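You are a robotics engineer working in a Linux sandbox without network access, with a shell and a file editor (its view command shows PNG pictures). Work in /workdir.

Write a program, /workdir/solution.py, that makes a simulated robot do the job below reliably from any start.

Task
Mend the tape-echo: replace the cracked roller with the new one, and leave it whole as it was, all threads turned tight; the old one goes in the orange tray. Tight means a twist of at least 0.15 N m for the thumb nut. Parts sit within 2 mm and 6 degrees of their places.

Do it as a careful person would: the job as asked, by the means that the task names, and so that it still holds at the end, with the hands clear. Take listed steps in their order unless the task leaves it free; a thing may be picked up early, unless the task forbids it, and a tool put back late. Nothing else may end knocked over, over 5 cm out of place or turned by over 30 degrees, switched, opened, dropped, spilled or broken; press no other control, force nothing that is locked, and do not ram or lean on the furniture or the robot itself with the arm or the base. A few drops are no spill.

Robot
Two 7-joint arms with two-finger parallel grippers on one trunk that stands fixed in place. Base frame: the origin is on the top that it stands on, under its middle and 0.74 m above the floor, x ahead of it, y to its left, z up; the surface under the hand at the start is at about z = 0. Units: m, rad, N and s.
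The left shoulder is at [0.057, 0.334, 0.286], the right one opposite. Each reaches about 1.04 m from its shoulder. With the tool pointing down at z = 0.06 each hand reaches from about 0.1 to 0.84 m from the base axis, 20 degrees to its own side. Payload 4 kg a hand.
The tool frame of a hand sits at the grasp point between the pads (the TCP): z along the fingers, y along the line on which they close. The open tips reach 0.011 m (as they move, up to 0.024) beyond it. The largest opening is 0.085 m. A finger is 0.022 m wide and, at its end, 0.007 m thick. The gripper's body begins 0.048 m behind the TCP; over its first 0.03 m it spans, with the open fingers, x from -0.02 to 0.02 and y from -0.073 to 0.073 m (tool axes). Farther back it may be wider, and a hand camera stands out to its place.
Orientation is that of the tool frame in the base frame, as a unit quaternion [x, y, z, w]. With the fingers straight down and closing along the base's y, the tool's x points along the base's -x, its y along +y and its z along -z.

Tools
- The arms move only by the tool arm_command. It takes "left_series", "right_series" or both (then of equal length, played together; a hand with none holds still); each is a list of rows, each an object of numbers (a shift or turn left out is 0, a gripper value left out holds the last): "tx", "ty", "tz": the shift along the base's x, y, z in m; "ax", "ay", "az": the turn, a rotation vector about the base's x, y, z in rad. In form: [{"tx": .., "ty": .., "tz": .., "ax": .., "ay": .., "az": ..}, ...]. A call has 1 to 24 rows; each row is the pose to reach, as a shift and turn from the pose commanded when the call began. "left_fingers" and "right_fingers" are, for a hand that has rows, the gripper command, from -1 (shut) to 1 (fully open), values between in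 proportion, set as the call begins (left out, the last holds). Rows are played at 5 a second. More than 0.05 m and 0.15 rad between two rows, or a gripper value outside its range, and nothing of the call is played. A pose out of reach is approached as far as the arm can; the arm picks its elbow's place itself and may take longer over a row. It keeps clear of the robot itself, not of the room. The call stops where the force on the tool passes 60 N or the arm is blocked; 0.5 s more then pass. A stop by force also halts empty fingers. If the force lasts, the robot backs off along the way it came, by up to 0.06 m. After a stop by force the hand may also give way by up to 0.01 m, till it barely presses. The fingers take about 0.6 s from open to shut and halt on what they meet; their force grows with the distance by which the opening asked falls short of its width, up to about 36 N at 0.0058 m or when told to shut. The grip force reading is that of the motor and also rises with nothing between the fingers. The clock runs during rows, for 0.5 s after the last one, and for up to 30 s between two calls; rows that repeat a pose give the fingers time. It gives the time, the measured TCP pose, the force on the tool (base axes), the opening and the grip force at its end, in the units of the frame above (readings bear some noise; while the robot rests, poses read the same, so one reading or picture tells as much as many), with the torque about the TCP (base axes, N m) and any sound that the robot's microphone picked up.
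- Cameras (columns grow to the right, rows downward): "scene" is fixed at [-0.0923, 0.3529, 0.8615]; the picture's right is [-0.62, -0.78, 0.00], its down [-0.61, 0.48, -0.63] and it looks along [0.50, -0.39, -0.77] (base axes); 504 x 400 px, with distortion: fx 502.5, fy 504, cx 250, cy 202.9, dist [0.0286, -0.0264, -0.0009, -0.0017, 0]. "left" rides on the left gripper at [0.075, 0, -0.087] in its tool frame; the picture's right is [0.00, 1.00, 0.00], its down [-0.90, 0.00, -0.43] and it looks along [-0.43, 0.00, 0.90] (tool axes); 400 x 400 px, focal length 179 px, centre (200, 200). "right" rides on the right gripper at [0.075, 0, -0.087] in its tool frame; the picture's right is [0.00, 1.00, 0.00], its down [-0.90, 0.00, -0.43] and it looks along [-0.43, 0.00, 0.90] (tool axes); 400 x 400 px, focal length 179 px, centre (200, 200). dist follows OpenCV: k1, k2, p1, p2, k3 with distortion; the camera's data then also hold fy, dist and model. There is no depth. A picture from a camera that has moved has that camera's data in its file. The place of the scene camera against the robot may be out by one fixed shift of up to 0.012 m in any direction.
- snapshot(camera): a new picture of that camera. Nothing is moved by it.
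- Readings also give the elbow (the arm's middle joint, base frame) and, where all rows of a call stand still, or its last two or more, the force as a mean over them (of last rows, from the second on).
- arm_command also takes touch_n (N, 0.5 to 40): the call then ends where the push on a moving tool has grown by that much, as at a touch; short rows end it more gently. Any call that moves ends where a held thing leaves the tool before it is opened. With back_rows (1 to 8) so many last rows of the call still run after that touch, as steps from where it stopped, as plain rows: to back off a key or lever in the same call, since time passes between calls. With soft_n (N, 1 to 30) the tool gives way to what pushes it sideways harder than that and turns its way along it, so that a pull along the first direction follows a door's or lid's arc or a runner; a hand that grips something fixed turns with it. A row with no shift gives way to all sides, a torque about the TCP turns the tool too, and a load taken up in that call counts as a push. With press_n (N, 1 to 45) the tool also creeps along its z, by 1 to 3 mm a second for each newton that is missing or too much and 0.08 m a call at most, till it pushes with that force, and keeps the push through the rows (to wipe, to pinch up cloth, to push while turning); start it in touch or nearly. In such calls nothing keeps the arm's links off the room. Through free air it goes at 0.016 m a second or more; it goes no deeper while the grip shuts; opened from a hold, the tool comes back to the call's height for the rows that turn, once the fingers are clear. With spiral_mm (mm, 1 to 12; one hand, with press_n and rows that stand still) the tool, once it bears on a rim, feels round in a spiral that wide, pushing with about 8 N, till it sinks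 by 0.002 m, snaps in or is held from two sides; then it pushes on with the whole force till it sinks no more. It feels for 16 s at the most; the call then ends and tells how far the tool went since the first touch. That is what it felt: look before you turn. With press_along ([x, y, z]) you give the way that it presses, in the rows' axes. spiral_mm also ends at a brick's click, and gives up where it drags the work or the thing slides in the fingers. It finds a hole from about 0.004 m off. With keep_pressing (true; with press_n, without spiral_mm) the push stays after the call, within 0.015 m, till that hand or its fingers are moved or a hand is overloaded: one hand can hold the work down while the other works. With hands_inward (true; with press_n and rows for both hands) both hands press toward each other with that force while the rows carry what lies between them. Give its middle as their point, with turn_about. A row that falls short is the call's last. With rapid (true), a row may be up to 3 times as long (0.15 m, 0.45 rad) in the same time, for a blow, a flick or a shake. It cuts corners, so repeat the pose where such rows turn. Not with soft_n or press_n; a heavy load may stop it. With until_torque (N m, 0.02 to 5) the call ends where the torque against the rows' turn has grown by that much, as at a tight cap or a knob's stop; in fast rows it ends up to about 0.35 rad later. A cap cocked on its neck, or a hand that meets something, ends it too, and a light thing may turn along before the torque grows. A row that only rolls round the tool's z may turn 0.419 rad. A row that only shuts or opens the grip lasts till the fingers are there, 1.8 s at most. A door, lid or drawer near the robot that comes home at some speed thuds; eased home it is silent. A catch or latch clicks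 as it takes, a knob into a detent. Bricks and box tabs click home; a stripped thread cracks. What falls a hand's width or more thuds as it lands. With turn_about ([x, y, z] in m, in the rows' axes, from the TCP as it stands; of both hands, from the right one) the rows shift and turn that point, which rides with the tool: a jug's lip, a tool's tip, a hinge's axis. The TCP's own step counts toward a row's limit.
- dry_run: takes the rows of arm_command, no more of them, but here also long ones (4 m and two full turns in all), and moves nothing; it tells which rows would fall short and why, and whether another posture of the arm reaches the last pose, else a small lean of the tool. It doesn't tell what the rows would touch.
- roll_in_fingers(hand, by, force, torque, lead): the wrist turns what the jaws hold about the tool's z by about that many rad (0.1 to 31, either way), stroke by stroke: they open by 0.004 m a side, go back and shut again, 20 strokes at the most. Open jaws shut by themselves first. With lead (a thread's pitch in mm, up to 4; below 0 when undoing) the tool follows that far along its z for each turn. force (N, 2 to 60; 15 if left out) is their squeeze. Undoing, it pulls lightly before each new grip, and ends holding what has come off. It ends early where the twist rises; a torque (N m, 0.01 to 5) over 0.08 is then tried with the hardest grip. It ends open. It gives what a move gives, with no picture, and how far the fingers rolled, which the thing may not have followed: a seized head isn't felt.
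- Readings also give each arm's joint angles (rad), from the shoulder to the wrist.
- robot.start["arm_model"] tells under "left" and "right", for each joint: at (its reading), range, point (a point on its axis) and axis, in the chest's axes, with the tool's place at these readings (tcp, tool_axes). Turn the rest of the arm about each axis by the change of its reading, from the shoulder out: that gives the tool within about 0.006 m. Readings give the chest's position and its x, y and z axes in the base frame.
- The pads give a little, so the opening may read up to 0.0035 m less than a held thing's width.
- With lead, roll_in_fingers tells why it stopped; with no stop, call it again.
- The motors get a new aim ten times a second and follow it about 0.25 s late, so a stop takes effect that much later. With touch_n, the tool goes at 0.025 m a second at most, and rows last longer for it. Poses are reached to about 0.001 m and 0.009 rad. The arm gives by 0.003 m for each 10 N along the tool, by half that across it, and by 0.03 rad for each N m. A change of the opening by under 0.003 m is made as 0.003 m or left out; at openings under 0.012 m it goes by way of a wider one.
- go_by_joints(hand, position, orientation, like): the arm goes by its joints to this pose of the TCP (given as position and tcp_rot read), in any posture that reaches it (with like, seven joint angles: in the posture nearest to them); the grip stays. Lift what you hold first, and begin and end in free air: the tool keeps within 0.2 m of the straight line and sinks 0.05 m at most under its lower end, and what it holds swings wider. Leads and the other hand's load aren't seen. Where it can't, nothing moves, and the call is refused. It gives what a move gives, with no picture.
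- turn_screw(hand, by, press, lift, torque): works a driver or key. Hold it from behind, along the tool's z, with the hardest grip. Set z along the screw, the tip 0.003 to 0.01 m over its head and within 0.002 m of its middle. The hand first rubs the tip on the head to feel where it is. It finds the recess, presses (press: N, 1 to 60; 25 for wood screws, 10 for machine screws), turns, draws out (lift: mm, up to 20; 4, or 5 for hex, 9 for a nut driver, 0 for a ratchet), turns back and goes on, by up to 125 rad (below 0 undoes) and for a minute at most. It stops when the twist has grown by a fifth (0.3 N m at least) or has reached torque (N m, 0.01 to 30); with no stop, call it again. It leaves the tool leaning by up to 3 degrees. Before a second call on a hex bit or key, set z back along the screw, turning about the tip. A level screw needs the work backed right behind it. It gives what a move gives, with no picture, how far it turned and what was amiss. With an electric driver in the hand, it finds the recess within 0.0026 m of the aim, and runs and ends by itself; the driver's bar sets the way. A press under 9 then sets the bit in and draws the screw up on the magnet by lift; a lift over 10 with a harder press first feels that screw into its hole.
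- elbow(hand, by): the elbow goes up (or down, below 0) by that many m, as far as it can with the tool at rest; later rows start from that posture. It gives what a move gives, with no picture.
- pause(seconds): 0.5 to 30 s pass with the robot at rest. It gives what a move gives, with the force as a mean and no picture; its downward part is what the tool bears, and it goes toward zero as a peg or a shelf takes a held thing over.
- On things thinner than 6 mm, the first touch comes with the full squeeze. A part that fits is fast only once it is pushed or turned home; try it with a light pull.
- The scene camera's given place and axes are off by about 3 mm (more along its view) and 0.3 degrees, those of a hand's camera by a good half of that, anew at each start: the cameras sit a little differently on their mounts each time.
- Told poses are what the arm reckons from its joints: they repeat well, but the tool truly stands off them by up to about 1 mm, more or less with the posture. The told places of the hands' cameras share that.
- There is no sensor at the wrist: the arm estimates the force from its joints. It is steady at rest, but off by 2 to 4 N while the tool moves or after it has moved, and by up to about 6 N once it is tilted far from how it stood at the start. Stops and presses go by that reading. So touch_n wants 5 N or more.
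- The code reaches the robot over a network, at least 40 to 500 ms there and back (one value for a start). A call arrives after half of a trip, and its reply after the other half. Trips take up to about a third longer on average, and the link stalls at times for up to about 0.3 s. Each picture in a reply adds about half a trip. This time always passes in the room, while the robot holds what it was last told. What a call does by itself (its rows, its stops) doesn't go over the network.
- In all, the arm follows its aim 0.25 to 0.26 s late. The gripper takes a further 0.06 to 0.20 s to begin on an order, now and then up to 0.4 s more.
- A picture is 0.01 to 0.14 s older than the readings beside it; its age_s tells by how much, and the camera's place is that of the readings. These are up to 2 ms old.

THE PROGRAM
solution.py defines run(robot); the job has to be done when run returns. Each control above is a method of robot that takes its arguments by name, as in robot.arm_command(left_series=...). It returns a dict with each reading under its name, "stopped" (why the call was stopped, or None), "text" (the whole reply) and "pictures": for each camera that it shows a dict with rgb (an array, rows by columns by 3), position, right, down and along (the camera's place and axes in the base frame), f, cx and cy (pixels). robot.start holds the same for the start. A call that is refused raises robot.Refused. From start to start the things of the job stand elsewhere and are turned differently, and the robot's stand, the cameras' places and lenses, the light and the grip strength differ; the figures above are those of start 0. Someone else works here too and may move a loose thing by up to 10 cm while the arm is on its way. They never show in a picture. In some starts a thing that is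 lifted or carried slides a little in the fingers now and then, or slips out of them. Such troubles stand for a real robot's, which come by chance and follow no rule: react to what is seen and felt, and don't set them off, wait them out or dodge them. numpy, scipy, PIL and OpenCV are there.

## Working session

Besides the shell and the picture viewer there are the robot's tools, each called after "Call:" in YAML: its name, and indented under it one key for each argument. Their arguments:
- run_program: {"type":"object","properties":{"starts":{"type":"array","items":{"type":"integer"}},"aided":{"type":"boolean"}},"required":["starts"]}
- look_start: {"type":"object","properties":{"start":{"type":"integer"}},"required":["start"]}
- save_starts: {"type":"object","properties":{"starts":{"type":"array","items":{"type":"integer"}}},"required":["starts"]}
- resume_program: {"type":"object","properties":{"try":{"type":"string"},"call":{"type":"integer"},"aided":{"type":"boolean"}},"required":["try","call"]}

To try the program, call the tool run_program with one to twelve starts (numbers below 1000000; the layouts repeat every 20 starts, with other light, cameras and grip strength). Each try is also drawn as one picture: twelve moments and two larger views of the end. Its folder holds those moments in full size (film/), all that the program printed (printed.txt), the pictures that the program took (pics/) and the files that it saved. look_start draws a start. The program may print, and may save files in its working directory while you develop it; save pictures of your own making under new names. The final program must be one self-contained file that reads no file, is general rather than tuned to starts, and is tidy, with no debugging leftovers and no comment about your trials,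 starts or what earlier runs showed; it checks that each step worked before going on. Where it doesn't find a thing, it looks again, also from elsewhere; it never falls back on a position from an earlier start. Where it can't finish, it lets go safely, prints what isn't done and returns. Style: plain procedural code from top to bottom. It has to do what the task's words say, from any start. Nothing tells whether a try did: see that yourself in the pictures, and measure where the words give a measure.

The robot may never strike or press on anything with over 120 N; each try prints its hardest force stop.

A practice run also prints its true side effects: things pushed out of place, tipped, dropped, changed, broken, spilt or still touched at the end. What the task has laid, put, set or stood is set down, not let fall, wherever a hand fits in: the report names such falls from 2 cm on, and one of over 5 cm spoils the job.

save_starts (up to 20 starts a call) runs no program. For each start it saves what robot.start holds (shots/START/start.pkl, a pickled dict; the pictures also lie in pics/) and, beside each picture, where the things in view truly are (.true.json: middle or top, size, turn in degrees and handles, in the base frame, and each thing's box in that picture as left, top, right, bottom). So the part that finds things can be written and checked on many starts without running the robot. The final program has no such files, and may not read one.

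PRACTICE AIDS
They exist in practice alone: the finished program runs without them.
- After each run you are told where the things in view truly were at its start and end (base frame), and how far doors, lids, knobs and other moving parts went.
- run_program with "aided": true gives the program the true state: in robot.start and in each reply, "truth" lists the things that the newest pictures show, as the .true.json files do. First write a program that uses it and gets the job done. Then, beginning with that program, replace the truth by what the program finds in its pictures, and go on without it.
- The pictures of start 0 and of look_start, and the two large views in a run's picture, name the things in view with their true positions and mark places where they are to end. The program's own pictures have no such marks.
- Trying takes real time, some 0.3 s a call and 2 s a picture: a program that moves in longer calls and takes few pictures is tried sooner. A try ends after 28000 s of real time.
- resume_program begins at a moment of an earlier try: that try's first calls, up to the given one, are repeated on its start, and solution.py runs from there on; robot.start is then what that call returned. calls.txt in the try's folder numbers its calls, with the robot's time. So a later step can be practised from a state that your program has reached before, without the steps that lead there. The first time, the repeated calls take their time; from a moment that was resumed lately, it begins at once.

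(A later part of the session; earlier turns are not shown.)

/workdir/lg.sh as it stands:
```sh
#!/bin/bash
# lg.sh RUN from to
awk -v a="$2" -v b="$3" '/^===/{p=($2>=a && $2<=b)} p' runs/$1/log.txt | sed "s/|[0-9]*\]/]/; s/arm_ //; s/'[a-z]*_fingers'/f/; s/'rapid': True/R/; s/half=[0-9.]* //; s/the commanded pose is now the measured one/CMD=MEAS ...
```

Call:
run_program:
  starts: [20,21,22,23,24,25,27,28,29,31,33,36]
  aided: true

```text
start 20: the program ran to its end; ended at 603 s after 282 calls; force stops 0; side effects: none; picture: runs/017_start20/film.png
truly, at the start (base frame, m): new roller middle [0.368, 0.181, 0.015], turned -14.0 degrees; head cover middle [0.263, 0.02, 0.079], turned -90.0 degrees; thumb nut middle [0.263, 0.102, 0.105], turned -90.0 degrees; thumb nut middle [0.263, -0.062, 0.105], turned -90.0 degrees; orange tray top [0.37, -0.205, 0.013], turned -90.0 degrees; leaflet middle [0.554, -0.048, 0.133], turned -88.0 degrees; echo blend knob middle [0.334, -0.05, 0.067], turned to 0.0 degrees (shut -135.0, open 135.0); scrap tray middle [0.37, -0.205, 0.021], turned -90.0 degrees; echo repeats knob middle [0.334, 0.09, 0.067], turned to 0.0 degrees (shut -135.0, open 135.0); echo speed knob middle [0.334, 0.02, 0.067], turned to 0.0 degrees (shut -135.0, open 135.0); drum tension gauge middle [0.81, 0.21, 0.112], turned -90.0 degrees; tape echo middle [0.275, 0.02, 0.06], turned -90.0 degrees; drum key middle [0.779, 0.349, 0.066], turned -70.0 degrees; green parts board middle [0.285, 0.02, 0.005], turned -90.0 degrees
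truly, at the end (base frame, m): new roller middle [0.368, 0.181, 0.015], turned -14.0 degrees; head cover middle [0.263, 0.02, 0.079], turned -90.0 degrees; thumb nut middle [0.262, 0.102, 0.105], turned -40.0 degrees; thumb nut middle [0.263, -0.062, 0.105], turned -30.0 degrees; orange tray top [0.37, -0.205, 0.013], turned -90.0 degrees; echo blend knob middle [0.334, -0.049, 0.067], turned to 0.0 degrees (shut -135.0, open 135.0); echo speed knob middle [0.333, 0.021, 0.067], turned to 0.0 degrees (shut -135.0, open 135.0); tape echo middle [0.274, 0.02, 0.06], turned -90.0 degrees; echo repeats knob middle [0.333, 0.09, 0.067], turned to 0.0 degrees (shut -135.0, open 135.0); green parts board middle [0.285, 0.02, 0.005], turned -90.0 degrees; scrap tray middle [0.37, -0.205, 0.021], turned -90.0 degrees; leaflet middle [0.554, -0.048, 0.133], turned -88.0 degrees
truly, parts that move: echo blend knob turns from -135 (shut) to 135 (open) degrees: 0 at the start, 0 to 0 on the way, 0 at the end; echo repeats knob turns from -135 (shut) to 135 (open) degrees: 0 at the start, 0 to 0 on the way, 0 at the end; echo speed knob turns from -135 (shut) to 135 (open) degrees: 0 at the start, 0 to 0 on the way, 0 at the end
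Mishap: the left nut slipped out of the fingers.
Mishap: the cover slipped out of the fingers.
Mishap: the left nut slipped out of the fingers.
Mishap: the right nut slipped out of the fingers.
The echo is mended.
calls 274 clock 603.3

start 21: the program ran to its end; ended at 560 s after 298 calls; force stops 0; side effects: none; picture: runs/017_start21/film.png
truly, at the start (base frame, m): new roller middle [0.404, 0.07, 0.015], turned -63.0 degrees; head cover middle [0.263, -0.03, 0.079], turned -90.0 degrees; thumb nut middle [0.263, 0.052, 0.105], turned -90.0 degrees; thumb nut middle [0.263, -0.112, 0.105], turned -90.0 degrees; orange tray top [0.37, -0.255, 0.013], turned -90.0 degrees; echo repeats knob middle [0.334, 0.04, 0.067], turned to 0.0 degrees (shut -135.0, open 135.0); leaflet middle [0.562, -0.04, 0.133], turned -92.0 degrees; echo speed knob middle [0.334, -0.03, 0.067], turned to 0.0 degrees (shut -135.0, open 135.0); echo blend knob middle [0.334, -0.1, 0.067], turned to 0.0 degrees (shut -135.0, open 135.0); scrap tray middle [0.37, -0.255, 0.021], turned -90.0 degrees; tape echo middle [0.275, -0.03, 0.06], turned -90.0 degrees; green parts board middle [0.285, -0.03, 0.005], turned -90.0 degrees; drum tension gauge middle [0.81, 0.16, 0.112], turned -90.0 degrees; drum key middle [0.779, 0.299, 0.066], turned -70.0 degrees
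truly, at the end (base frame, m): new roller middle [0.404, 0.07, 0.015], turned -63.0 degrees; brass spacer middle [0.255, -0.075, 0.079], turned -90.0 degrees; head cover middle [0.205, 0.172, 0.037], turned 7.0 degrees; spindle cap middle [0.255, -0.075, 0.087], turned -90.0 degrees; thumb nut middle [0.213, 0.043, 0.066], turned -82.0 degrees; thumb nut middle [0.21, -0.089, 0.066], turned 103.0 degrees; cracked roller middle [0.255, -0.075, 0.07], turned -90.0 degrees; orange tray top [0.37, -0.255, 0.013], turned -90.0 degrees; scrap tray middle [0.37, -0.255, 0.021], turned -90.0 degrees; echo blend knob middle [0.333, -0.1, 0.067], turned to -0.0 degrees (shut -135.0, open 135.0); echo speed knob middle [0.333, -0.03, 0.067], turned to -0.0 degrees (shut -135.0, open 135.0); leaflet middle [0.562, -0.04, 0.133], turned -92.0 degrees; tape echo middle [0.274, -0.03, 0.06], turned -90.0 degrees; green parts board middle [0.285, -0.03, 0.005], turned -90.0 degrees; echo repeats knob middle [0.333, 0.04, 0.067], turned to -0.0 degrees (shut -135.0, open 135.0)
truly, parts that move: echo repeats knob turns from -135 (shut) to 135 (open) degrees: 0 at the start, 0 to 0 on the way, -0 at the end; echo speed knob turns from -135 (shut) to 135 (open) degrees: 0 at the start, 0 to 0 on the way, -0 at the end; echo blend knob turns from -135 (shut) to 135 (open) degrees: 0 at the start, 0 to 0 on the way, -0 at the end
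Mishap: the left nut slipped out of the fingers.
Mishap: the fingers missed the left nut.
Mishap: the fingers missed the left nut.
Mishap: the right nut slipped out of the fingers.
Mishap: the cover slipped out of the fingers.
Mishap: the cover was not found.
GAVE UP take the cover off
Stopped: cover. Not done: take the cover off, put the cover back, screw the left nut on, screw the right nut on.
calls 292 clock 560.0

start 22: the program ran to its end; ended at 699 s after 337 calls; force stops 0; side effects: none; picture: runs/017_start22/film.png
truly, at the start (base frame, m): new roller middle [0.397, 0.255, 0.015], turned 176.0 degrees; head cover middle [0.263, 0.12, 0.079], turned -90.0 degrees; thumb nut middle [0.263, 0.202, 0.105], turned -90.0 degrees; thumb nut middle [0.263, 0.038, 0.105], turned -90.0 degrees; orange tray top [0.37, -0.105, 0.013], turned -90.0 degrees; echo blend knob middle [0.334, 0.05, 0.067], turned to 0.0 degrees (shut -135.0, open 135.0); echo repeats knob middle [0.334, 0.19, 0.067], turned to 0.0 degrees (shut -135.0, open 135.0); echo speed knob middle [0.334, 0.12, 0.067], turned to 0.0 degrees (shut -135.0, open 135.0); leaflet middle [0.547, 0.132, 0.133], turned -90.0 degrees; scrap tray middle [0.37, -0.105, 0.021], turned -90.0 degrees; tape echo middle [0.275, 0.12, 0.06], turned -90.0 degrees; green parts board middle [0.285, 0.12, 0.005], turned -90.0 degrees
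truly, at the end (base frame, m): new roller middle [0.397, 0.255, 0.015], turned 176.0 degrees; head cover middle [0.263, 0.119, 0.079], turned -90.0 degrees; thumb nut middle [0.262, 0.038, 0.105], turned -44.0 degrees; echo blend knob middle [0.333, 0.05, 0.067], turned to 0.0 degrees (shut -135.0, open 135.0); echo speed knob middle [0.333, 0.12, 0.067], turned to 0.0 degrees (shut -135.0, open 135.0); tape echo middle [0.274, 0.12, 0.06], turned -90.0 degrees; green parts board middle [0.285, 0.12, 0.005], turned -90.0 degrees; scrap tray middle [0.37, -0.105, 0.021], turned -90.0 degrees; leaflet middle [0.547, 0.132, 0.133], turned -90.0 degrees
truly, parts that move: echo blend knob turns from -135 (shut) to 135 (open) degrees: 0 at the start, 0 to 0 on the way, 0 at the end; echo repeats knob turns from -135 (shut) to 135 (open) degrees: 0 at the start, 0 to 0 on the way, 0 at the end; echo speed knob turns from -135 (shut) to 135 (open) degrees: 0 at the start, 0 to 0 on the way, 0 at the end
Mishap: the cover slipped out of the fingers.
Mishap: the left nut slipped out of the fingers.
Mishap: the right nut slipped out of the fingers.
The echo is mended.
calls 331 clock 699.2

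start 23: the program ran to its end; ended at 614 s after 275 calls; force stops 0; side effects: none; picture: runs/017_start23/film.png
truly, at the start (base frame, m): new roller middle [0.344, 0.244, 0.015], turned -5.0 degrees; head cover middle [0.263, 0.07, 0.079], turned -90.0 degrees; thumb nut middle [0.263, 0.152, 0.105], turned -90.0 degrees; thumb nut middle [0.263, -0.012, 0.105], turned -90.0 degrees; orange tray top [0.37, -0.155, 0.013], turned -90.0 degrees; leaflet middle [0.56, 0.044, 0.133], turned -88.0 degrees; echo repeats knob middle [0.334, 0.14, 0.067], turned to 0.0 degrees (shut -135.0, open 135.0); echo speed knob middle [0.334, 0.07, 0.067], turned to 0.0 degrees (shut -135.0, open 135.0); echo blend knob middle [0.334, 0.0, 0.067], turned to 0.0 degrees (shut -135.0, open 135.0); scrap tray middle [0.37, -0.155, 0.021], turned -90.0 degrees; tape echo middle [0.275, 0.07, 0.06], turned -90.0 degrees; green parts board middle [0.285, 0.07, 0.005], turned -90.0 degrees
truly, at the end (base frame, m): new roller middle [0.344, 0.244, 0.015], turned -5.0 degrees; head cover middle [0.263, 0.069, 0.079], turned -90.0 degrees; thumb nut middle [0.262, 0.152, 0.105], turned -73.0 degrees; thumb nut middle [0.262, -0.012, 0.105], turned -77.0 degrees; orange tray top [0.37, -0.155, 0.013], turned -90.0 degrees; echo blend knob middle [0.333, 0.0, 0.067], turned to -0.0 degrees (shut -135.0, open 135.0); echo speed knob middle [0.333, 0.07, 0.067], turned to -0.0 degrees (shut -135.0, open 135.0); tape echo middle [0.274, 0.07, 0.06], turned -90.0 degrees; echo repeats knob middle [0.333, 0.14, 0.067], turned to -0.0 degrees (shut -135.0, open 135.0); green parts board middle [0.285, 0.07, 0.005], turned -90.0 degrees; scrap tray middle [0.37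, -0.155, 0.021], turned -90.0 degrees; leaflet middle [0.56, 0.044, 0.133], turned -88.0 degrees
truly, parts that move: echo repeats knob turns from -135 (shut) to 135 (open) degrees: 0 at the start, 0 to 0 on the way, -0 at the end; echo speed knob turns from -135 (shut) to 135 (open) degrees: 0 at the start, 0 to 0 on the way, -0 at the end; echo blend knob turns from -135 (shut) to 135 (open) degrees: 0 at the start, 0 to 0 on the way, -0 at the end
Mishap: the left nut slipped out of the fingers.
Mishap: the right nut slipped out of the fingers.
Mishap: the cover slipped out of the fingers.
The echo is mended.
calls 269 clock 613.8

start 24: the program ran to its end; ended at 610 s after 238 calls; force stops 0; side effects: none; picture: runs/017_start24/film.png
truly, at the start (base frame, m): new roller middle [0.462, 0.171, 0.015], turned 36.0 degrees; head cover middle [0.313, 0.07, 0.079], turned -90.0 degrees; thumb nut middle [0.313, 0.152, 0.105], turned -90.0 degrees; thumb nut middle [0.313, -0.012, 0.105], turned -90.0 degrees; orange tray top [0.42, -0.155, 0.013], turned -90.0 degrees; echo repeats knob middle [0.384, 0.14, 0.067], turned to 0.0 degrees (shut -135.0, open 135.0); echo blend knob middle [0.384, 0.0, 0.067], turned to 0.0 degrees (shut -135.0, open 135.0); echo speed knob middle [0.384, 0.07, 0.067], turned to 0.0 degrees (shut -135.0, open 135.0); scrap tray middle [0.42, -0.155, 0.021], turned -90.0 degrees; leaflet middle [0.597, 0.04, 0.133], turned -89.0 degrees; tape echo middle [0.325, 0.07, 0.06], turned -90.0 degrees; green parts board middle [0.335, 0.07, 0.005], turned -90.0 degrees
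truly, at the end (base frame, m): new roller middle [0.462, 0.17, 0.015], turned 36.0 degrees; head cover middle [0.313, 0.068, 0.079], turned -90.0 degrees; thumb nut middle [0.313, -0.013, 0.105], turned -54.0 degrees; echo blend knob middle [0.384, -0.001, 0.067], turned to -0.0 degrees (shut -135.0, open 135.0); echo speed knob middle [0.383, 0.069, 0.067], turned to -0.0 degrees (shut -135.0, open 135.0); tape echo middle [0.324, 0.069, 0.06], turned -90.0 degrees; echo repeats knob middle [0.383, 0.139, 0.067], turned to -0.0 degrees (shut -135.0, open 135.0); green parts board middle [0.335, 0.069, 0.005], turned -90.0 degrees; scrap tray middle [0.42, -0.156, 0.021], turned -90.0 degrees; leaflet middle [0.597, 0.04, 0.133], turned -89.0 degrees
truly, parts that move: echo repeats knob turns from -135 (shut) to 135 (open) degrees: 0 at the start, 0 to 0 on the way, -0 at the end; echo blend knob turns from -135 (shut) to 135 (open) degrees: 0 at the start, 0 to 0 on the way, -0 at the end; echo speed knob turns from -135 (shut) to 135 (open) degrees: 0 at the start, 0 to 0 on the way, -0 at the end
Mishap: the left nut slipped out of the fingers.
Mishap: the right nut slipped out of the fingers.
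The echo is mended.
calls 234 clock 609.6

start 25: the program ran to its end; ended at 603 s after 241 calls; force stops 0; side effects: none; picture: runs/017_start25/film.png
truly, at the start (base frame, m): new roller middle [0.396, 0.198, 0.015], turned 121.0 degrees; head cover middle [0.263, 0.02, 0.079], turned -90.0 degrees; thumb nut middle [0.263, 0.102, 0.105], turned -90.0 degrees; thumb nut middle [0.263, -0.062, 0.105], turned -90.0 degrees; orange tray top [0.37, -0.205, 0.013], turned -90.0 degrees; echo blend knob middle [0.334, -0.05, 0.067], turned to 0.0 degrees (shut -135.0, open 135.0); leaflet middle [0.554, 0.01, 0.133], turned -90.0 degrees; echo speed knob middle [0.334, 0.02, 0.067], turned to 0.0 degrees (shut -135.0, open 135.0); scrap tray middle [0.37, -0.205, 0.021], turned -90.0 degrees; echo repeats knob middle [0.334, 0.09, 0.067], turned to 0.0 degrees (shut -135.0, open 135.0); tape echo middle [0.275, 0.02, 0.06], turned -90.0 degrees; green parts board middle [0.285, 0.02, 0.005], turned -90.0 degrees; drum key middle [0.779, 0.349, 0.066], turned -70.0 degrees; drum tension gauge middle [0.81, 0.21, 0.112], turned -90.0 degrees
truly, at the end (base frame, m): new roller middle [0.396, 0.198, 0.015], turned 121.0 degrees; head cover middle [0.263, 0.02, 0.079], turned -90.0 degrees; thumb nut middle [0.262, 0.102, 0.105], turned -82.0 degrees; thumb nut middle [0.263, -0.062, 0.105], turned -33.0 degrees; echo blend knob middle [0.334, -0.049, 0.067], turned to 0.0 degrees (shut -135.0, open 135.0); echo speed knob middle [0.333, 0.021, 0.067], turned to 0.0 degrees (shut -135.0, open 135.0); tape echo middle [0.274, 0.02, 0.06], turned -90.0 degrees; echo repeats knob middle [0.333, 0.091, 0.067], turned to 0.0 degrees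 (shut -135.0, open 135.0); green parts board middle [0.285, 0.02, 0.005], turned -90.0 degrees; scrap tray middle [0.37, -0.205, 0.021], turned -90.0 degrees; leaflet middle [0.554, 0.01, 0.133], turned -90.0 degrees
truly, parts that move: echo blend knob turns from -135 (shut) to 135 (open) degrees: 0 at the start, 0 to 0 on the way, 0 at the end; echo speed knob turns from -135 (shut) to 135 (open) degrees: 0 at the start, 0 to 0 on the way, 0 at the end; echo repeats knob turns from -135 (shut) to 135 (open) degrees: 0 at the start, 0 to 0 on the way, 0 at the end
Mishap: the left nut slipped out of the fingers.
Mishap: the cover slipped out of the fingers.
The echo is mended.
calls 237 clock 602.8

start 27: the program ran to its end; ended at 331 s after 145 calls; force stops 0; side effects: none; picture: runs/017_start27/film.png
truly, at the start (base frame, m): new roller middle [0.442, 0.121, 0.015], turned -23.0 degrees; head cover middle [0.313, 0.07, 0.079], turned -90.0 degrees; thumb nut middle [0.313, 0.152, 0.105], turned -90.0 degrees; thumb nut middle [0.313, -0.012, 0.105], turned -90.0 degrees; orange tray top [0.42, -0.155, 0.013], turned -90.0 degrees; echo blend knob middle [0.384, 0.0, 0.067], turned to 0.0 degrees (shut -135.0, open 135.0); echo speed knob middle [0.384, 0.07, 0.067], turned to 0.0 degrees (shut -135.0, open 135.0); echo repeats knob middle [0.384, 0.14, 0.067], turned to 0.0 degrees (shut -135.0, open 135.0); tape echo middle [0.325, 0.07, 0.06], turned -90.0 degrees; scrap tray middle [0.42, -0.155, 0.021], turned -90.0 degrees; leaflet middle [0.606, 0.029, 0.133], turned -88.0 degrees; green parts board middle [0.335, 0.07, 0.005], turned -90.0 degrees
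truly, at the end (base frame, m): new roller middle [0.442, 0.12, 0.015], turned -23.0 degrees; brass spacer middle [0.306, 0.024, 0.079], turned -90.0 degrees; head cover middle [0.248, -0.103, 0.028], turned 170.0 degrees; spindle cap middle [0.305, 0.024, 0.087], turned -90.0 degrees; thumb nut middle [0.258, 0.149, 0.066], turned -52.0 degrees; thumb nut middle [0.258, -0.01, 0.066], turned 72.0 degrees; cracked roller middle [0.306, 0.024, 0.07], turned -90.0 degrees; orange tray top [0.42, -0.156, 0.013], turned -90.0 degrees; echo blend knob middle [0.384, -0.001, 0.067], turned to -0.0 degrees (shut -135.0, open 135.0); tape echo middle [0.324, 0.069, 0.06], turned -90.0 degrees; echo speed knob middle [0.383, 0.069, 0.067], turned to -0.0 degrees (shut -135.0, open 135.0); scrap tray middle [0.42, -0.156, 0.021], turned -90.0 degrees; green parts board middle [0.335, 0.069, 0.005], turned -90.0 degrees; echo repeats knob middle [0.383, 0.139, 0.067], turned to -0.0 degrees (shut -135.0, open 135.0); leaflet middle [0.606, 0.029, 0.133], turned -88.0 degrees
truly, parts that move: echo blend knob turns from -135 (shut) to 135 (open) degrees: 0 at the start, 0 to 0 on the way, -0 at the end; echo speed knob turns from -135 (shut) to 135 (open) degrees: 0 at the start, 0 to 0 on the way, -0 at the end; echo repeats knob turns from -135 (shut) to 135 (open) degrees: 0 at the start, 0 to 0 on the way, -0 at the end
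Mishap: the right nut slipped out of the fingers.
Mishap: the cover slipped out of the fingers.
Mishap: the fingers met something over the cover.
Mishap: the fingers met something over the cover.
Mishap: the fingers met something over the cover.
Mishap: the fingers met something over the cover.
GAVE UP take the cover off
Stopped: cover. Not done: take the cover off, put the cover back, screw the left nut on, screw the right nut on.
calls 143 clock 331.3

start 28: the program ran to its end; ended at 667 s after 340 calls; force stops 0; side effects: none; picture: runs/017_start28/film.png
truly, at the start (base frame, m): new roller middle [0.414, 0.06, 0.015], turned -91.0 degrees; head cover middle [0.263, -0.08, 0.079], turned -90.0 degrees; thumb nut middle [0.263, 0.002, 0.105], turned -90.0 degrees; thumb nut middle [0.263, -0.162, 0.105], turned -90.0 degrees; orange tray top [0.37, -0.305, 0.013], turned -90.0 degrees; echo blend knob middle [0.334, -0.15, 0.067], turned to 0.0 degrees (shut -135.0, open 135.0); echo repeats knob middle [0.334, -0.01, 0.067], turned to 0.0 degrees (shut -135.0, open 135.0); leaflet middle [0.553, -0.104, 0.133], turned -88.0 degrees; echo speed knob middle [0.334, -0.08, 0.067], turned to 0.0 degrees (shut -135.0, open 135.0); tape echo middle [0.275, -0.08, 0.06], turned -90.0 degrees; scrap tray middle [0.37, -0.305, 0.021], turned -90.0 degrees; green parts board middle [0.285, -0.08, 0.005], turned -90.0 degrees
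truly, at the end (base frame, m): new roller middle [0.414, 0.06, 0.015], turned -91.0 degrees; head cover middle [0.263, -0.079, 0.079], turned -90.0 degrees; thumb nut middle [0.262, 0.002, 0.105], turned -66.0 degrees; thumb nut middle [0.262, -0.162, 0.105], turned -7.0 degrees; orange tray top [0.37, -0.305, 0.013], turned -90.0 degrees; echo blend knob middle [0.333, -0.15, 0.067], turned to -0.0 degrees (shut -135.0, open 135.0); echo speed knob middle [0.333, -0.08, 0.067], turned to -0.0 degrees (shut -135.0, open 135.0); tape echo middle [0.274, -0.08, 0.06], turned -90.0 degrees; echo repeats knob middle [0.333, -0.01, 0.067], turned to -0.0 degrees (shut -135.0, open 135.0); green parts board middle [0.285, -0.08, 0.005], turned -90.0 degrees; scrap tray middle [0.37, -0.305, 0.021], turned -90.0 degrees; leaflet middle [0.553, -0.104, 0.133], turned -88.0 degrees
truly, parts that move: echo blend knob turns from -135 (shut) to 135 (open) degrees: 0 at the start, 0 to 0 on the way, -0 at the end; echo repeats knob turns from -135 (shut) to 135 (open) degrees: 0 at the start, 0 to 0 on the way, -0 at the end; echo speed knob turns from -135 (shut) to 135 (open) degrees: 0 at the start, 0 to 0 on the way, -0 at the end
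Mishap: the left nut slipped out of the fingers.
Mishap: the arm did not get there (stopped in row 2 (right hand): the held thing left the tool; the commanded pose is now the measured one).
Mishap: the right nut slipped out of the fingers.
Mishap: the cover slipped out of the fingers.
Mishap: the left nut slipped out of the fingers.
Mishap: the right nut slipped out of the fingers.
The echo is mended.
calls 330 clock 666.8

start 29: the program ran to its end; ended at 979 s after 589 calls; force stops 0; side effects: echo was pushed out of place; echo blend was changed; echo blend is still touched; picture: runs/017_start29/film.png
truly, at the start (base frame, m): new roller middle [0.389, 0.229, 0.015], turned 12.0 degrees; head cover middle [0.263, 0.02, 0.079], turned -90.0 degrees; thumb nut middle [0.263, 0.102, 0.105], turned -90.0 degrees; thumb nut middle [0.263, -0.062, 0.105], turned -90.0 degrees; orange tray top [0.37, -0.205, 0.013], turned -90.0 degrees; echo blend knob middle [0.334, -0.05, 0.067], turned to 0.0 degrees (shut -135.0, open 135.0); echo speed knob middle [0.334, 0.02, 0.067], turned to 0.0 degrees (shut -135.0, open 135.0); echo repeats knob middle [0.334, 0.09, 0.067], turned to 0.0 degrees (shut -135.0, open 135.0); tape echo middle [0.275, 0.02, 0.06], turned -90.0 degrees; leaflet middle [0.545, 0.055, 0.133], turned -90.0 degrees; scrap tray middle [0.37, -0.205, 0.021], turned -90.0 degrees; green parts board middle [0.285, 0.02, 0.005], turned -90.0 degrees
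truly, at the end (base frame, m): new roller middle [0.389, 0.229, 0.015], turned 12.0 degrees; head cover middle [0.183, -0.002, 0.079], turned -123.0 degrees; orange tray top [0.376, -0.207, 0.013], turned -93.0 degrees; echo blend knob middle [0.208, -0.099, 0.069], turned to -87.0 degrees (shut -135.0, open 135.0); echo speed knob middle [0.245, -0.04, 0.071], turned to 0.0 degrees (shut -135.0, open 135.0); tape echo middle [0.196, -0.009, 0.06], turned -123.0 degrees; echo repeats knob middle [0.283, 0.019, 0.074], turned to 0.0 degrees (shut -135.0, open 135.0); green parts board middle [0.285, 0.02, 0.005], turned -90.0 degrees; scrap tray middle [0.376, -0.207, 0.021], turned -93.0 degrees; leaflet middle [0.545, 0.055, 0.133], turned -90.0 degrees
truly, parts that move: echo blend knob turns from -135 (shut) to 135 (open) degrees: 0 at the start, -87 to 0.2 on the way, -87 at the end; echo speed knob turns from -135 (shut) to 135 (open) degrees: 0 at the start, 0 to 0 on the way, 0 at the end; echo repeats knob turns from -135 (shut) to 135 (open) degrees: 0 at the start, 0 to 0 on the way, 0 at the end
Mishap: the left nut slipped out of the fingers.
Mishap: the right nut slipped out of the fingers.
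Mishap: the fingers missed the right nut.
Mishap: the right nut slipped out of the fingers.
Mishap: the cover slipped out of the fingers.
Mishap: the left nut slipped out of the fingers.
Mishap: the fingers missed the left nut.
Mishap: the fingers missed the left nut.
Mishap: the fingers missed the left nut.
Mishap: the arm did not get there (out of reach).
GAVE UP screw the left nut on
Traceback (most recent call last):
  File "solution.py", line 1136, in run
    _run(Proxy(robot))
    ~~~~^^^^^^^^^^^^^^
  File "solution.py", line 1013, in run
    persist(step, arguments)
    ~~~~~~~^^^^^^^^^^^^^^^^^
  File "solution.py", line 1195, in persist
    recover()
    ~~~~~~~^^
  File "solution.py", line 761, in recover
    lay_aside(job['held'])
    ~~~~~~~~~^^^^^^^^^^^^^
  File "solution.py", line 681, in lay_aside
    lay(free_spot(name, {job['hand'], job['worker']}))
    ~~~^^^^^^^^^^^^^^^^^^^^^^^^^^^^^^^^^^^^^^^^^^^^^^^
  File "solution.py", line 677, in lay
    raise Mishap(f'something is in the way under the {name}')
<run_path>.Mishap: something is in the way under the left nut

calls 581 clock 979.3

start 31: the program ran to its end; ended at 566 s after 244 calls; force stops 0; side effects: none; picture: runs/017_start31/film.png
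truly, at the start (base frame, m): new roller middle [0.461, 0.033, 0.015], turned -145.0 degrees; head cover middle [0.313, -0.08, 0.079], turned -90.0 degrees; thumb nut middle [0.313, 0.002, 0.105], turned -90.0 degrees; thumb nut middle [0.313, -0.162, 0.105], turned -90.0 degrees; orange tray top [0.42, -0.305, 0.013], turned -90.0 degrees; leaflet middle [0.615, -0.038, 0.133], turned -90.0 degrees; echo blend knob middle [0.384, -0.15, 0.067], turned to 0.0 degrees (shut -135.0, open 135.0); scrap tray middle [0.42, -0.305, 0.021], turned -90.0 degrees; echo repeats knob middle [0.384, -0.01, 0.067], turned to 0.0 degrees (shut -135.0, open 135.0); echo speed knob middle [0.384, -0.08, 0.067], turned to 0.0 degrees (shut -135.0, open 135.0); tape echo middle [0.325, -0.08, 0.06], turned -90.0 degrees; drum tension gauge middle [0.86, 0.11, 0.112], turned -90.0 degrees; green parts board middle [0.335, -0.08, 0.005], turned -90.0 degrees
truly, at the end (base frame, m): new roller middle [0.46, 0.032, 0.015], turned -145.0 degrees; head cover middle [0.311, -0.081, 0.079], turned -90.0 degrees; thumb nut middle [0.312, 0.001, 0.105], turned -7.0 degrees; thumb nut middle [0.311, -0.163, 0.105], turned -30.0 degrees; orange tray top [0.419, -0.306, 0.013], turned -90.0 degrees; echo blend knob middle [0.382, -0.151, 0.067], turned to -0.0 degrees (shut -135.0, open 135.0); echo speed knob middle [0.382, -0.081, 0.067], turned to -0.0 degrees (shut -135.0, open 135.0); tape echo middle [0.323, -0.081, 0.06], turned -90.0 degrees; echo repeats knob middle [0.383, -0.011, 0.067], turned to -0.0 degrees (shut -135.0, open 135.0); green parts board middle [0.334, -0.081, 0.005], turned -90.0 degrees; scrap tray middle [0.419, -0.306, 0.021], turned -90.0 degrees; leaflet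 middle [0.615, -0.038, 0.133], turned -90.0 degrees; label feeder middle [0.156, 0.59, 0.038], turned -90.0 degrees
truly, parts that move: echo blend knob turns from -135 (shut) to 135 (open) degrees: 0 at the start, 0 to 0 on the way, -0 at the end; echo repeats knob turns from -135 (shut) to 135 (open) degrees: 0 at the start, 0 to 0 on the way, -0 at the end; echo speed knob turns from -135 (shut) to 135 (open) degrees: 0 at the start, 0 to 0 on the way, -0 at the end
Mishap: the cover slipped out of the fingers.
Mishap: the left nut slipped out of the fingers.
The echo is mended.
calls 240 clock 566.1

start 33: the program ran to its end; ended at 863 s after 377 calls; force stops 0; side effects: none; picture: runs/017_start33/film.png
truly, at the start (base frame, m): new roller middle [0.419, 0.155, 0.015], turned -47.0 degrees; head cover middle [0.263, 0.02, 0.079], turned -90.0 degrees; thumb nut middle [0.263, 0.102, 0.105], turned -90.0 degrees; thumb nut middle [0.263, -0.062, 0.105], turned -90.0 degrees; orange tray top [0.37, -0.205, 0.013], turned -90.0 degrees; echo blend knob middle [0.334, -0.05, 0.067], turned to 0.0 degrees (shut -135.0, open 135.0); leaflet middle [0.557, -0.003, 0.133], turned -89.0 degrees; scrap tray middle [0.37, -0.205, 0.021], turned -90.0 degrees; echo speed knob middle [0.334, 0.02, 0.067], turned to 0.0 degrees (shut -135.0, open 135.0); echo repeats knob middle [0.334, 0.09, 0.067], turned to 0.0 degrees (shut -135.0, open 135.0); tape echo middle [0.275, 0.02, 0.06], turned -90.0 degrees; green parts board middle [0.285, 0.02, 0.005], turned -90.0 degrees; drum tension gauge middle [0.81, 0.21, 0.112], turned -90.0 degrees; drum key middle [0.779, 0.349, 0.066], turned -70.0 degrees; board wiper middle [0.8, -0.05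, 0.075], turned -10.0 degrees
truly, at the end (base frame, m): new roller middle [0.419, 0.155, 0.015], turned -47.0 degrees; head cover middle [0.263, 0.02, 0.079], turned -90.0 degrees; thumb nut middle [0.263, -0.062, 0.105], turned -70.0 degrees; orange tray top [0.37, -0.205, 0.013], turned -90.0 degrees; echo blend knob middle [0.334, -0.049, 0.067], turned to -0.0 degrees (shut -135.0, open 135.0); tape echo middle [0.274, 0.02, 0.06], turned -90.0 degrees; echo repeats knob middle [0.333, 0.091, 0.067], turned to -0.0 degrees (shut -135.0, open 135.0); green parts board middle [0.285, 0.02, 0.005], turned -90.0 degrees; scrap tray middle [0.37, -0.205, 0.021], turned -90.0 degrees; leaflet middle [0.557, -0.003, 0.133], turned -89.0 degrees
truly, parts that move: echo blend knob turns from -135 (shut) to 135 (open) degrees: 0 at the start, 0 to 0 on the way, -0 at the end; echo speed knob turns from -135 (shut) to 135 (open) degrees: 0 at the start, 0 to 0 on the way, -0 at the end; echo repeats knob turns from -135 (shut) to 135 (open) degrees: 0 at the start, 0 to 0 on the way, -0 at the end
Mishap: the left nut slipped out of the fingers.
Mishap: the right nut slipped out of the fingers.
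Mishap: the cover slipped out of the fingers.
Mishap: the left nut slipped out of the fingers.
Mishap: the right nut slipped out of the fingers.
The echo is mended.
calls 367 clock 863.0

start 36: the program ran to its end; ended at 486 s after 244 calls; force stops 0; side effects: none; picture: runs/017_start36/film.png
truly, at the start (base frame, m): new roller middle [0.47, 0.164, 0.015], turned 60.0 degrees; head cover middle [0.313, -0.03, 0.079], turned -90.0 degrees; thumb nut middle [0.313, 0.052, 0.105], turned -90.0 degrees; thumb nut middle [0.313, -0.112, 0.105], turned -90.0 degrees; orange tray top [0.42, -0.255, 0.013], turned -90.0 degrees; echo repeats knob middle [0.384, 0.04, 0.067], turned to 0.0 degrees (shut -135.0, open 135.0); echo speed knob middle [0.384, -0.03, 0.067], turned to 0.0 degrees (shut -135.0, open 135.0); scrap tray middle [0.42, -0.255, 0.021], turned -90.0 degrees; leaflet middle [0.609, -0.044, 0.133], turned -89.0 degrees; echo blend knob middle [0.384, -0.1, 0.067], turned to 0.0 degrees (shut -135.0, open 135.0); tape echo middle [0.325, -0.03, 0.06], turned -90.0 degrees; green parts board middle [0.335, -0.03, 0.005], turned -90.0 degrees
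truly, at the end (base frame, m): new roller middle [0.47, 0.164, 0.015], turned 60.0 degrees; head cover middle [0.293, 0.224, 0.028], turned -9.0 degrees; thumb nut middle [0.258, 0.029, 0.066], turned 125.0 degrees; thumb nut middle [0.258, 0.08, 0.066], turned 19.0 degrees; orange tray top [0.42, -0.255, 0.013], turned -90.0 degrees; scrap tray middle [0.42, -0.255, 0.021], turned -90.0 degrees; echo blend knob middle [0.383, -0.1, 0.067], turned to 0.0 degrees (shut -135.0, open 135.0); echo speed knob middle [0.383, -0.03, 0.067], turned to 0.0 degrees (shut -135.0, open 135.0); leaflet middle [0.609, -0.044, 0.133], turned -89.0 degrees; tape echo middle [0.324, -0.03, 0.06], turned -90.0 degrees; green parts board middle [0.335, -0.03, 0.005], turned -90.0 degrees; label feeder middle [0.156, 0.64, 0.038], turned -90.0 degrees; echo repeats knob middle [0.383, 0.04, 0.067], turned to 0.0 degrees (shut -135.0, open 135.0)
truly, parts that move: echo repeats knob turns from -135 (shut) to 135 (open) degrees: 0 at the start, 0 to 0 on the way, 0 at the end; echo speed knob turns from -135 (shut) to 135 (open) degrees: 0 at the start, 0 to 0 on the way, 0 at the end; echo blend knob turns from -135 (shut) to 135 (open) degrees: 0 at the start, 0 to 0 on the way, 0 at the end
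Mishap: the left nut slipped out of the fingers.
Mishap: the right nut slipped out of the fingers.
Mishap: the cover slipped out of the fingers.
Mishap: the cover was not found.
GAVE UP take the cover off
Stopped: cover. Not done: take the cover off, put the cover back, screw the left nut on, screw the right nut on.
calls 238 clock 485.6
```

```bash
cd /workdir; for s in 20 21 22 23 24 25 27 28 29 31 33 36; do echo "== $s"; grep -hE "DROP|LANDED (left|right)|PRINT (Mis|GAVE)" runs/017_start$s/log.txt | sed 's/echo \[.*//; s/thumb nut/N/g; s/head cover/C/; s/PRINT Mishap: //' | grep -v slipped | cut -c1-130; done
```

```text
== 20
DROP left nut take the left nut off [0.217 0.1   0.151] 
   LANDED left [('N', [-0.061, 0.08, 0.066], 0, -65.0), ('N', [-0.012, -0.083, 0.105], 0, -90.0)]
DROP cover take the cover off [ 0.249 -0.031  0.158] 
   LANDED left [('C', [-0.026, -0.067, 0.089], 22, -89.0)]
DROP left nut screw the left nut on [0.208 0.1   0.099] 
   LANDED left [('N', [-0.068, 0.087, 0.066], 0, -76.0), ('N', [-0.068, -0.08, 0.066], 0, -64.0)]
DROP right nut screw the right nut on [ 0.208 -0.058  0.092] 
   LANDED left [('N', [-0.014, 0.081, 0.105], 0, -40.0), ('N', [-0.068, -0.086, 0.066], 0, -65.0)]
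== 21
DROP left nut take the left nut off [0.245 0.051 0.158] 
   LANDED right [('N', [-0.019, 0.071, 0.107], 30, -34.0), ('N', [-0.011, -0.082, 0.105], 0, -90.0)]
the fingers missed the left nut.
the fingers missed the left nut.
DROP right nut take the right nut off [ 0.217 -0.11   0.151] 
   LANDED right [('N', [-0.061, 0.073, 0.066], 0, -82.0), ('N', [-0.053, -0.118, 0.066], 180, 100.0)]
DROP cover take the cover off [0.216 0.13  0.158] 
   LANDED right [('C', [-0.068, 0.202, 0.037], 90, 7.0)]
the cover was not found.
PRINT GAVE UP take the cover off
== 22
DROP cover put the cover back [0.24  0.038 0.158] 
   LANDED left [('C', [-0.025, -0.072, 0.094], 2, -115.0)]
DROP left nut screw the left nut on [0.212 0.071 0.148] 
   LANDED left [('N', [-0.054, 0.003, 0.066], 0, -77.0), ('N', [-0.068, -0.11, 0.066], 0, -71.0)]
DROP right nut screw the right nut on [0.206 0.01  0.106] 
   LANDED left [('N', [-0.068, -0.109, 0.066], 0, -70.0)]
== 23
DROP left nut take the left nut off [0.262 0.152 0.155] 
   LANDED left [('N', [-0.013, 0.082, 0.111], 0, -15.0), ('N', [-0.012, -0.082, 0.105], 0, -90.0)]
DROP right nut take the right nut off [ 0.262 -0.012  0.143] 
   LANDED left [('N', [-0.067, 0.06, 0.066], 0, -109.0), ('N', [-0.013, -0.082, 0.111], 0, -2.0)]
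DROP cover put the cover back [0.253 0.034 0.158] 
   LANDED left [('C', [-0.019, -0.023, 0.087], 22, -98.0)]
== 24
DROP left nut take the left nut off [0.313 0.152 0.139] 
   LANDED left [('N', [-0.013, 0.082, 0.111], 0, 7.0), ('N', [-0.012, -0.082, 0.105], 0, -90.0)]
DROP right nut screw the right nut on [ 0.258 -0.01   0.108] 
   LANDED left [('N', [-0.012, 0.083, 0.105], 0, -85.0), ('N', [-0.069, -0.094, 0.066], 0, -87.0)]
== 25
DROP left nut take the left nut off [0.262 0.102 0.14 ] 
   LANDED left [('N', [-0.012, 0.082, 0.111], 0, -10.0), ('N', [-0.011, -0.082, 0.105], 0, -90.0)]
DROP cover take the cover off [0.261 0.02  0.138] 
   LANDED left [('C', [-0.011, 0.001, 0.079], 0, -90.0)]
== 27
DROP right nut take the right nut off [ 0.312 -0.013  0.14 ] 
   LANDED left [('N', [-0.067, 0.08, 0.066], 0, -52.0), ('N', [-0.012, -0.082, 0.111], 0, -6.0)]
the fingers met something over the cover.
the fingers met something over the cover.
the fingers met something over the cover.
the fingers met something over the cover.
PRINT GAVE UP take the cover off
== 28
DROP left nut take the left nut off [0.262 0.002 0.147] 
   LANDED right [('N', [-0.012, 0.083, 0.111], 0, 5.0), ('N', [-0.012, -0.081, 0.105], 0, -90.0)]
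the arm did not get there (stopped in row 2 (right hand): the held thing left the tool; the commanded pose is now the measured one
DROP right nut take the right nut off [ 0.223 -0.132  0.157] 
   LANDED right [('N', [-0.069, 0.082, 0.066], 0, -114.0), ('N', [-0.073, -0.036, 0.066], 0, -33.0)]
DROP cover put the cover back [0.204 0.131 0.047] 
   LANDED right [('C', [-0.069, 0.217, 0.028], 0, 0.0)]
DROP left nut screw the left nut on [0.206 0.001 0.087] 
   LANDED right [('N', [-0.068, 0.083, 0.066], 0, -110.0), ('N', [-0.116, 0.002, 0.016], 0, -47.0)]
DROP right nut screw the right nut on [ 0.158 -0.079  0.09 ] 
   LANDED right [('N', [-0.012, 0.083, 0.105], 0, -66.0), ('N', [-0.115, 0.002, 0.016], 0, -50.0)]
== 29
DROP left nut take the left nut off [0.262 0.103 0.148] 
   LANDED left [('N', [-0.092, 0.138, 0.021], 90, 59.0), ('N', [-0.012, -0.082, 0.105], 0, -90.0)]
DROP right nut take the right nut off [ 0.251 -0.062  0.16 ] 
   LANDED right [('N', [-0.059, 0.11, 0.071], 90, 92.0), ('N', [-0.017, -0.093, 0.107], 32, -30.0)]
the fingers missed the right nut.
DROP cover take the cover off [0.264 0.019 0.12 ] 
   LANDED left [('C', [-0.012, -0.0, 0.079], 0, -89.0)]
DROP left nut screw the left nut on [0.21  0.127 0.149] 
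   LANDED left [('N', [-0.057, 0.112, 0.071], 90, 103.0), ('N', [-0.066, -0.059, 0.066], 0, 23.0)]
the fingers missed the left nut.
the fingers missed the left nut.
the fingers missed the left nut.
the arm did not get there (out of reach).
PRINT GAVE UP screw the left nut on
== 31
DROP cover take the cover off [ 0.312 -0.08   0.113] 
   LANDED right [('C', [-0.011, -0.0, 0.079], 0, -90.0)]
DROP left nut screw the left nut on [0.26  0.001 0.148] 
   LANDED right [('N', [-0.055, 0.083, 0.066], 0, -55.0), ('N', [-0.066, -0.08, 0.066], 0, -75.0)]
== 33
DROP left nut take the left nut off [0.208 0.099 0.143] 
   LANDED left [('N', [-0.067, 0.08, 0.066], 0, -67.0), ('N', [-0.012, -0.081, 0.105], 0, -90.0)]
DROP right nut take the right nut off [ 0.215 -0.061  0.15 ] 
   LANDED left [('N', [-0.067, 0.081, 0.066], 0, -67.0), ('N', [-0.06, -0.091, 0.066], 180, 78.0)]
DROP cover put the cover back [0.262 0.019 0.136] 
   LANDED left [('C', [-0.012, -0.0, 0.079], 0, -90.0)]
DROP left nut screw the left nut on [0.208 0.099 0.106] 
   LANDED left [('N', [-0.066, 0.08, 0.066], 0, -73.0), ('N', [-0.066, -0.06, 0.066], 0, -74.0)]
DROP right nut screw the right nut on [ 0.213 -0.044  0.148] 
   LANDED left [('N', [-0.012, 0.083, 0.105], 0, -42.0), ('N', [-0.065, -0.054, 0.066], 180, 104.0)]
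== 36
DROP left nut take the left nut off [0.27  0.05  0.152] 
   LANDED right [('N', [-0.064, 0.042, 0.066], 180, 65.0), ('N', [-0.012, -0.081, 0.105], 0, -90.0)]
DROP right nut take the right nut off [ 0.306 -0.113  0.162] 
   LANDED right [('N', [-0.067, 0.06, 0.066], 0, 125.0), ('N', [-0.06, -0.065, 0.066], 180, 155.0)]
DROP cover take the cover off [0.283 0.08  0.158] 
   LANDED right [('C', [-0.032, 0.255, 0.028], 180, -9.0)]
the cover was not found.
PRINT GAVE UP take the cover off
```

```bash
cd /workdir; ./lg.sh 017_start29 14 14 175 | awk '/DROP/{p=1} p' | grep -n "" | awk -F: '$1<75' | cut -d: -f2-
```

```text
(no output)
```

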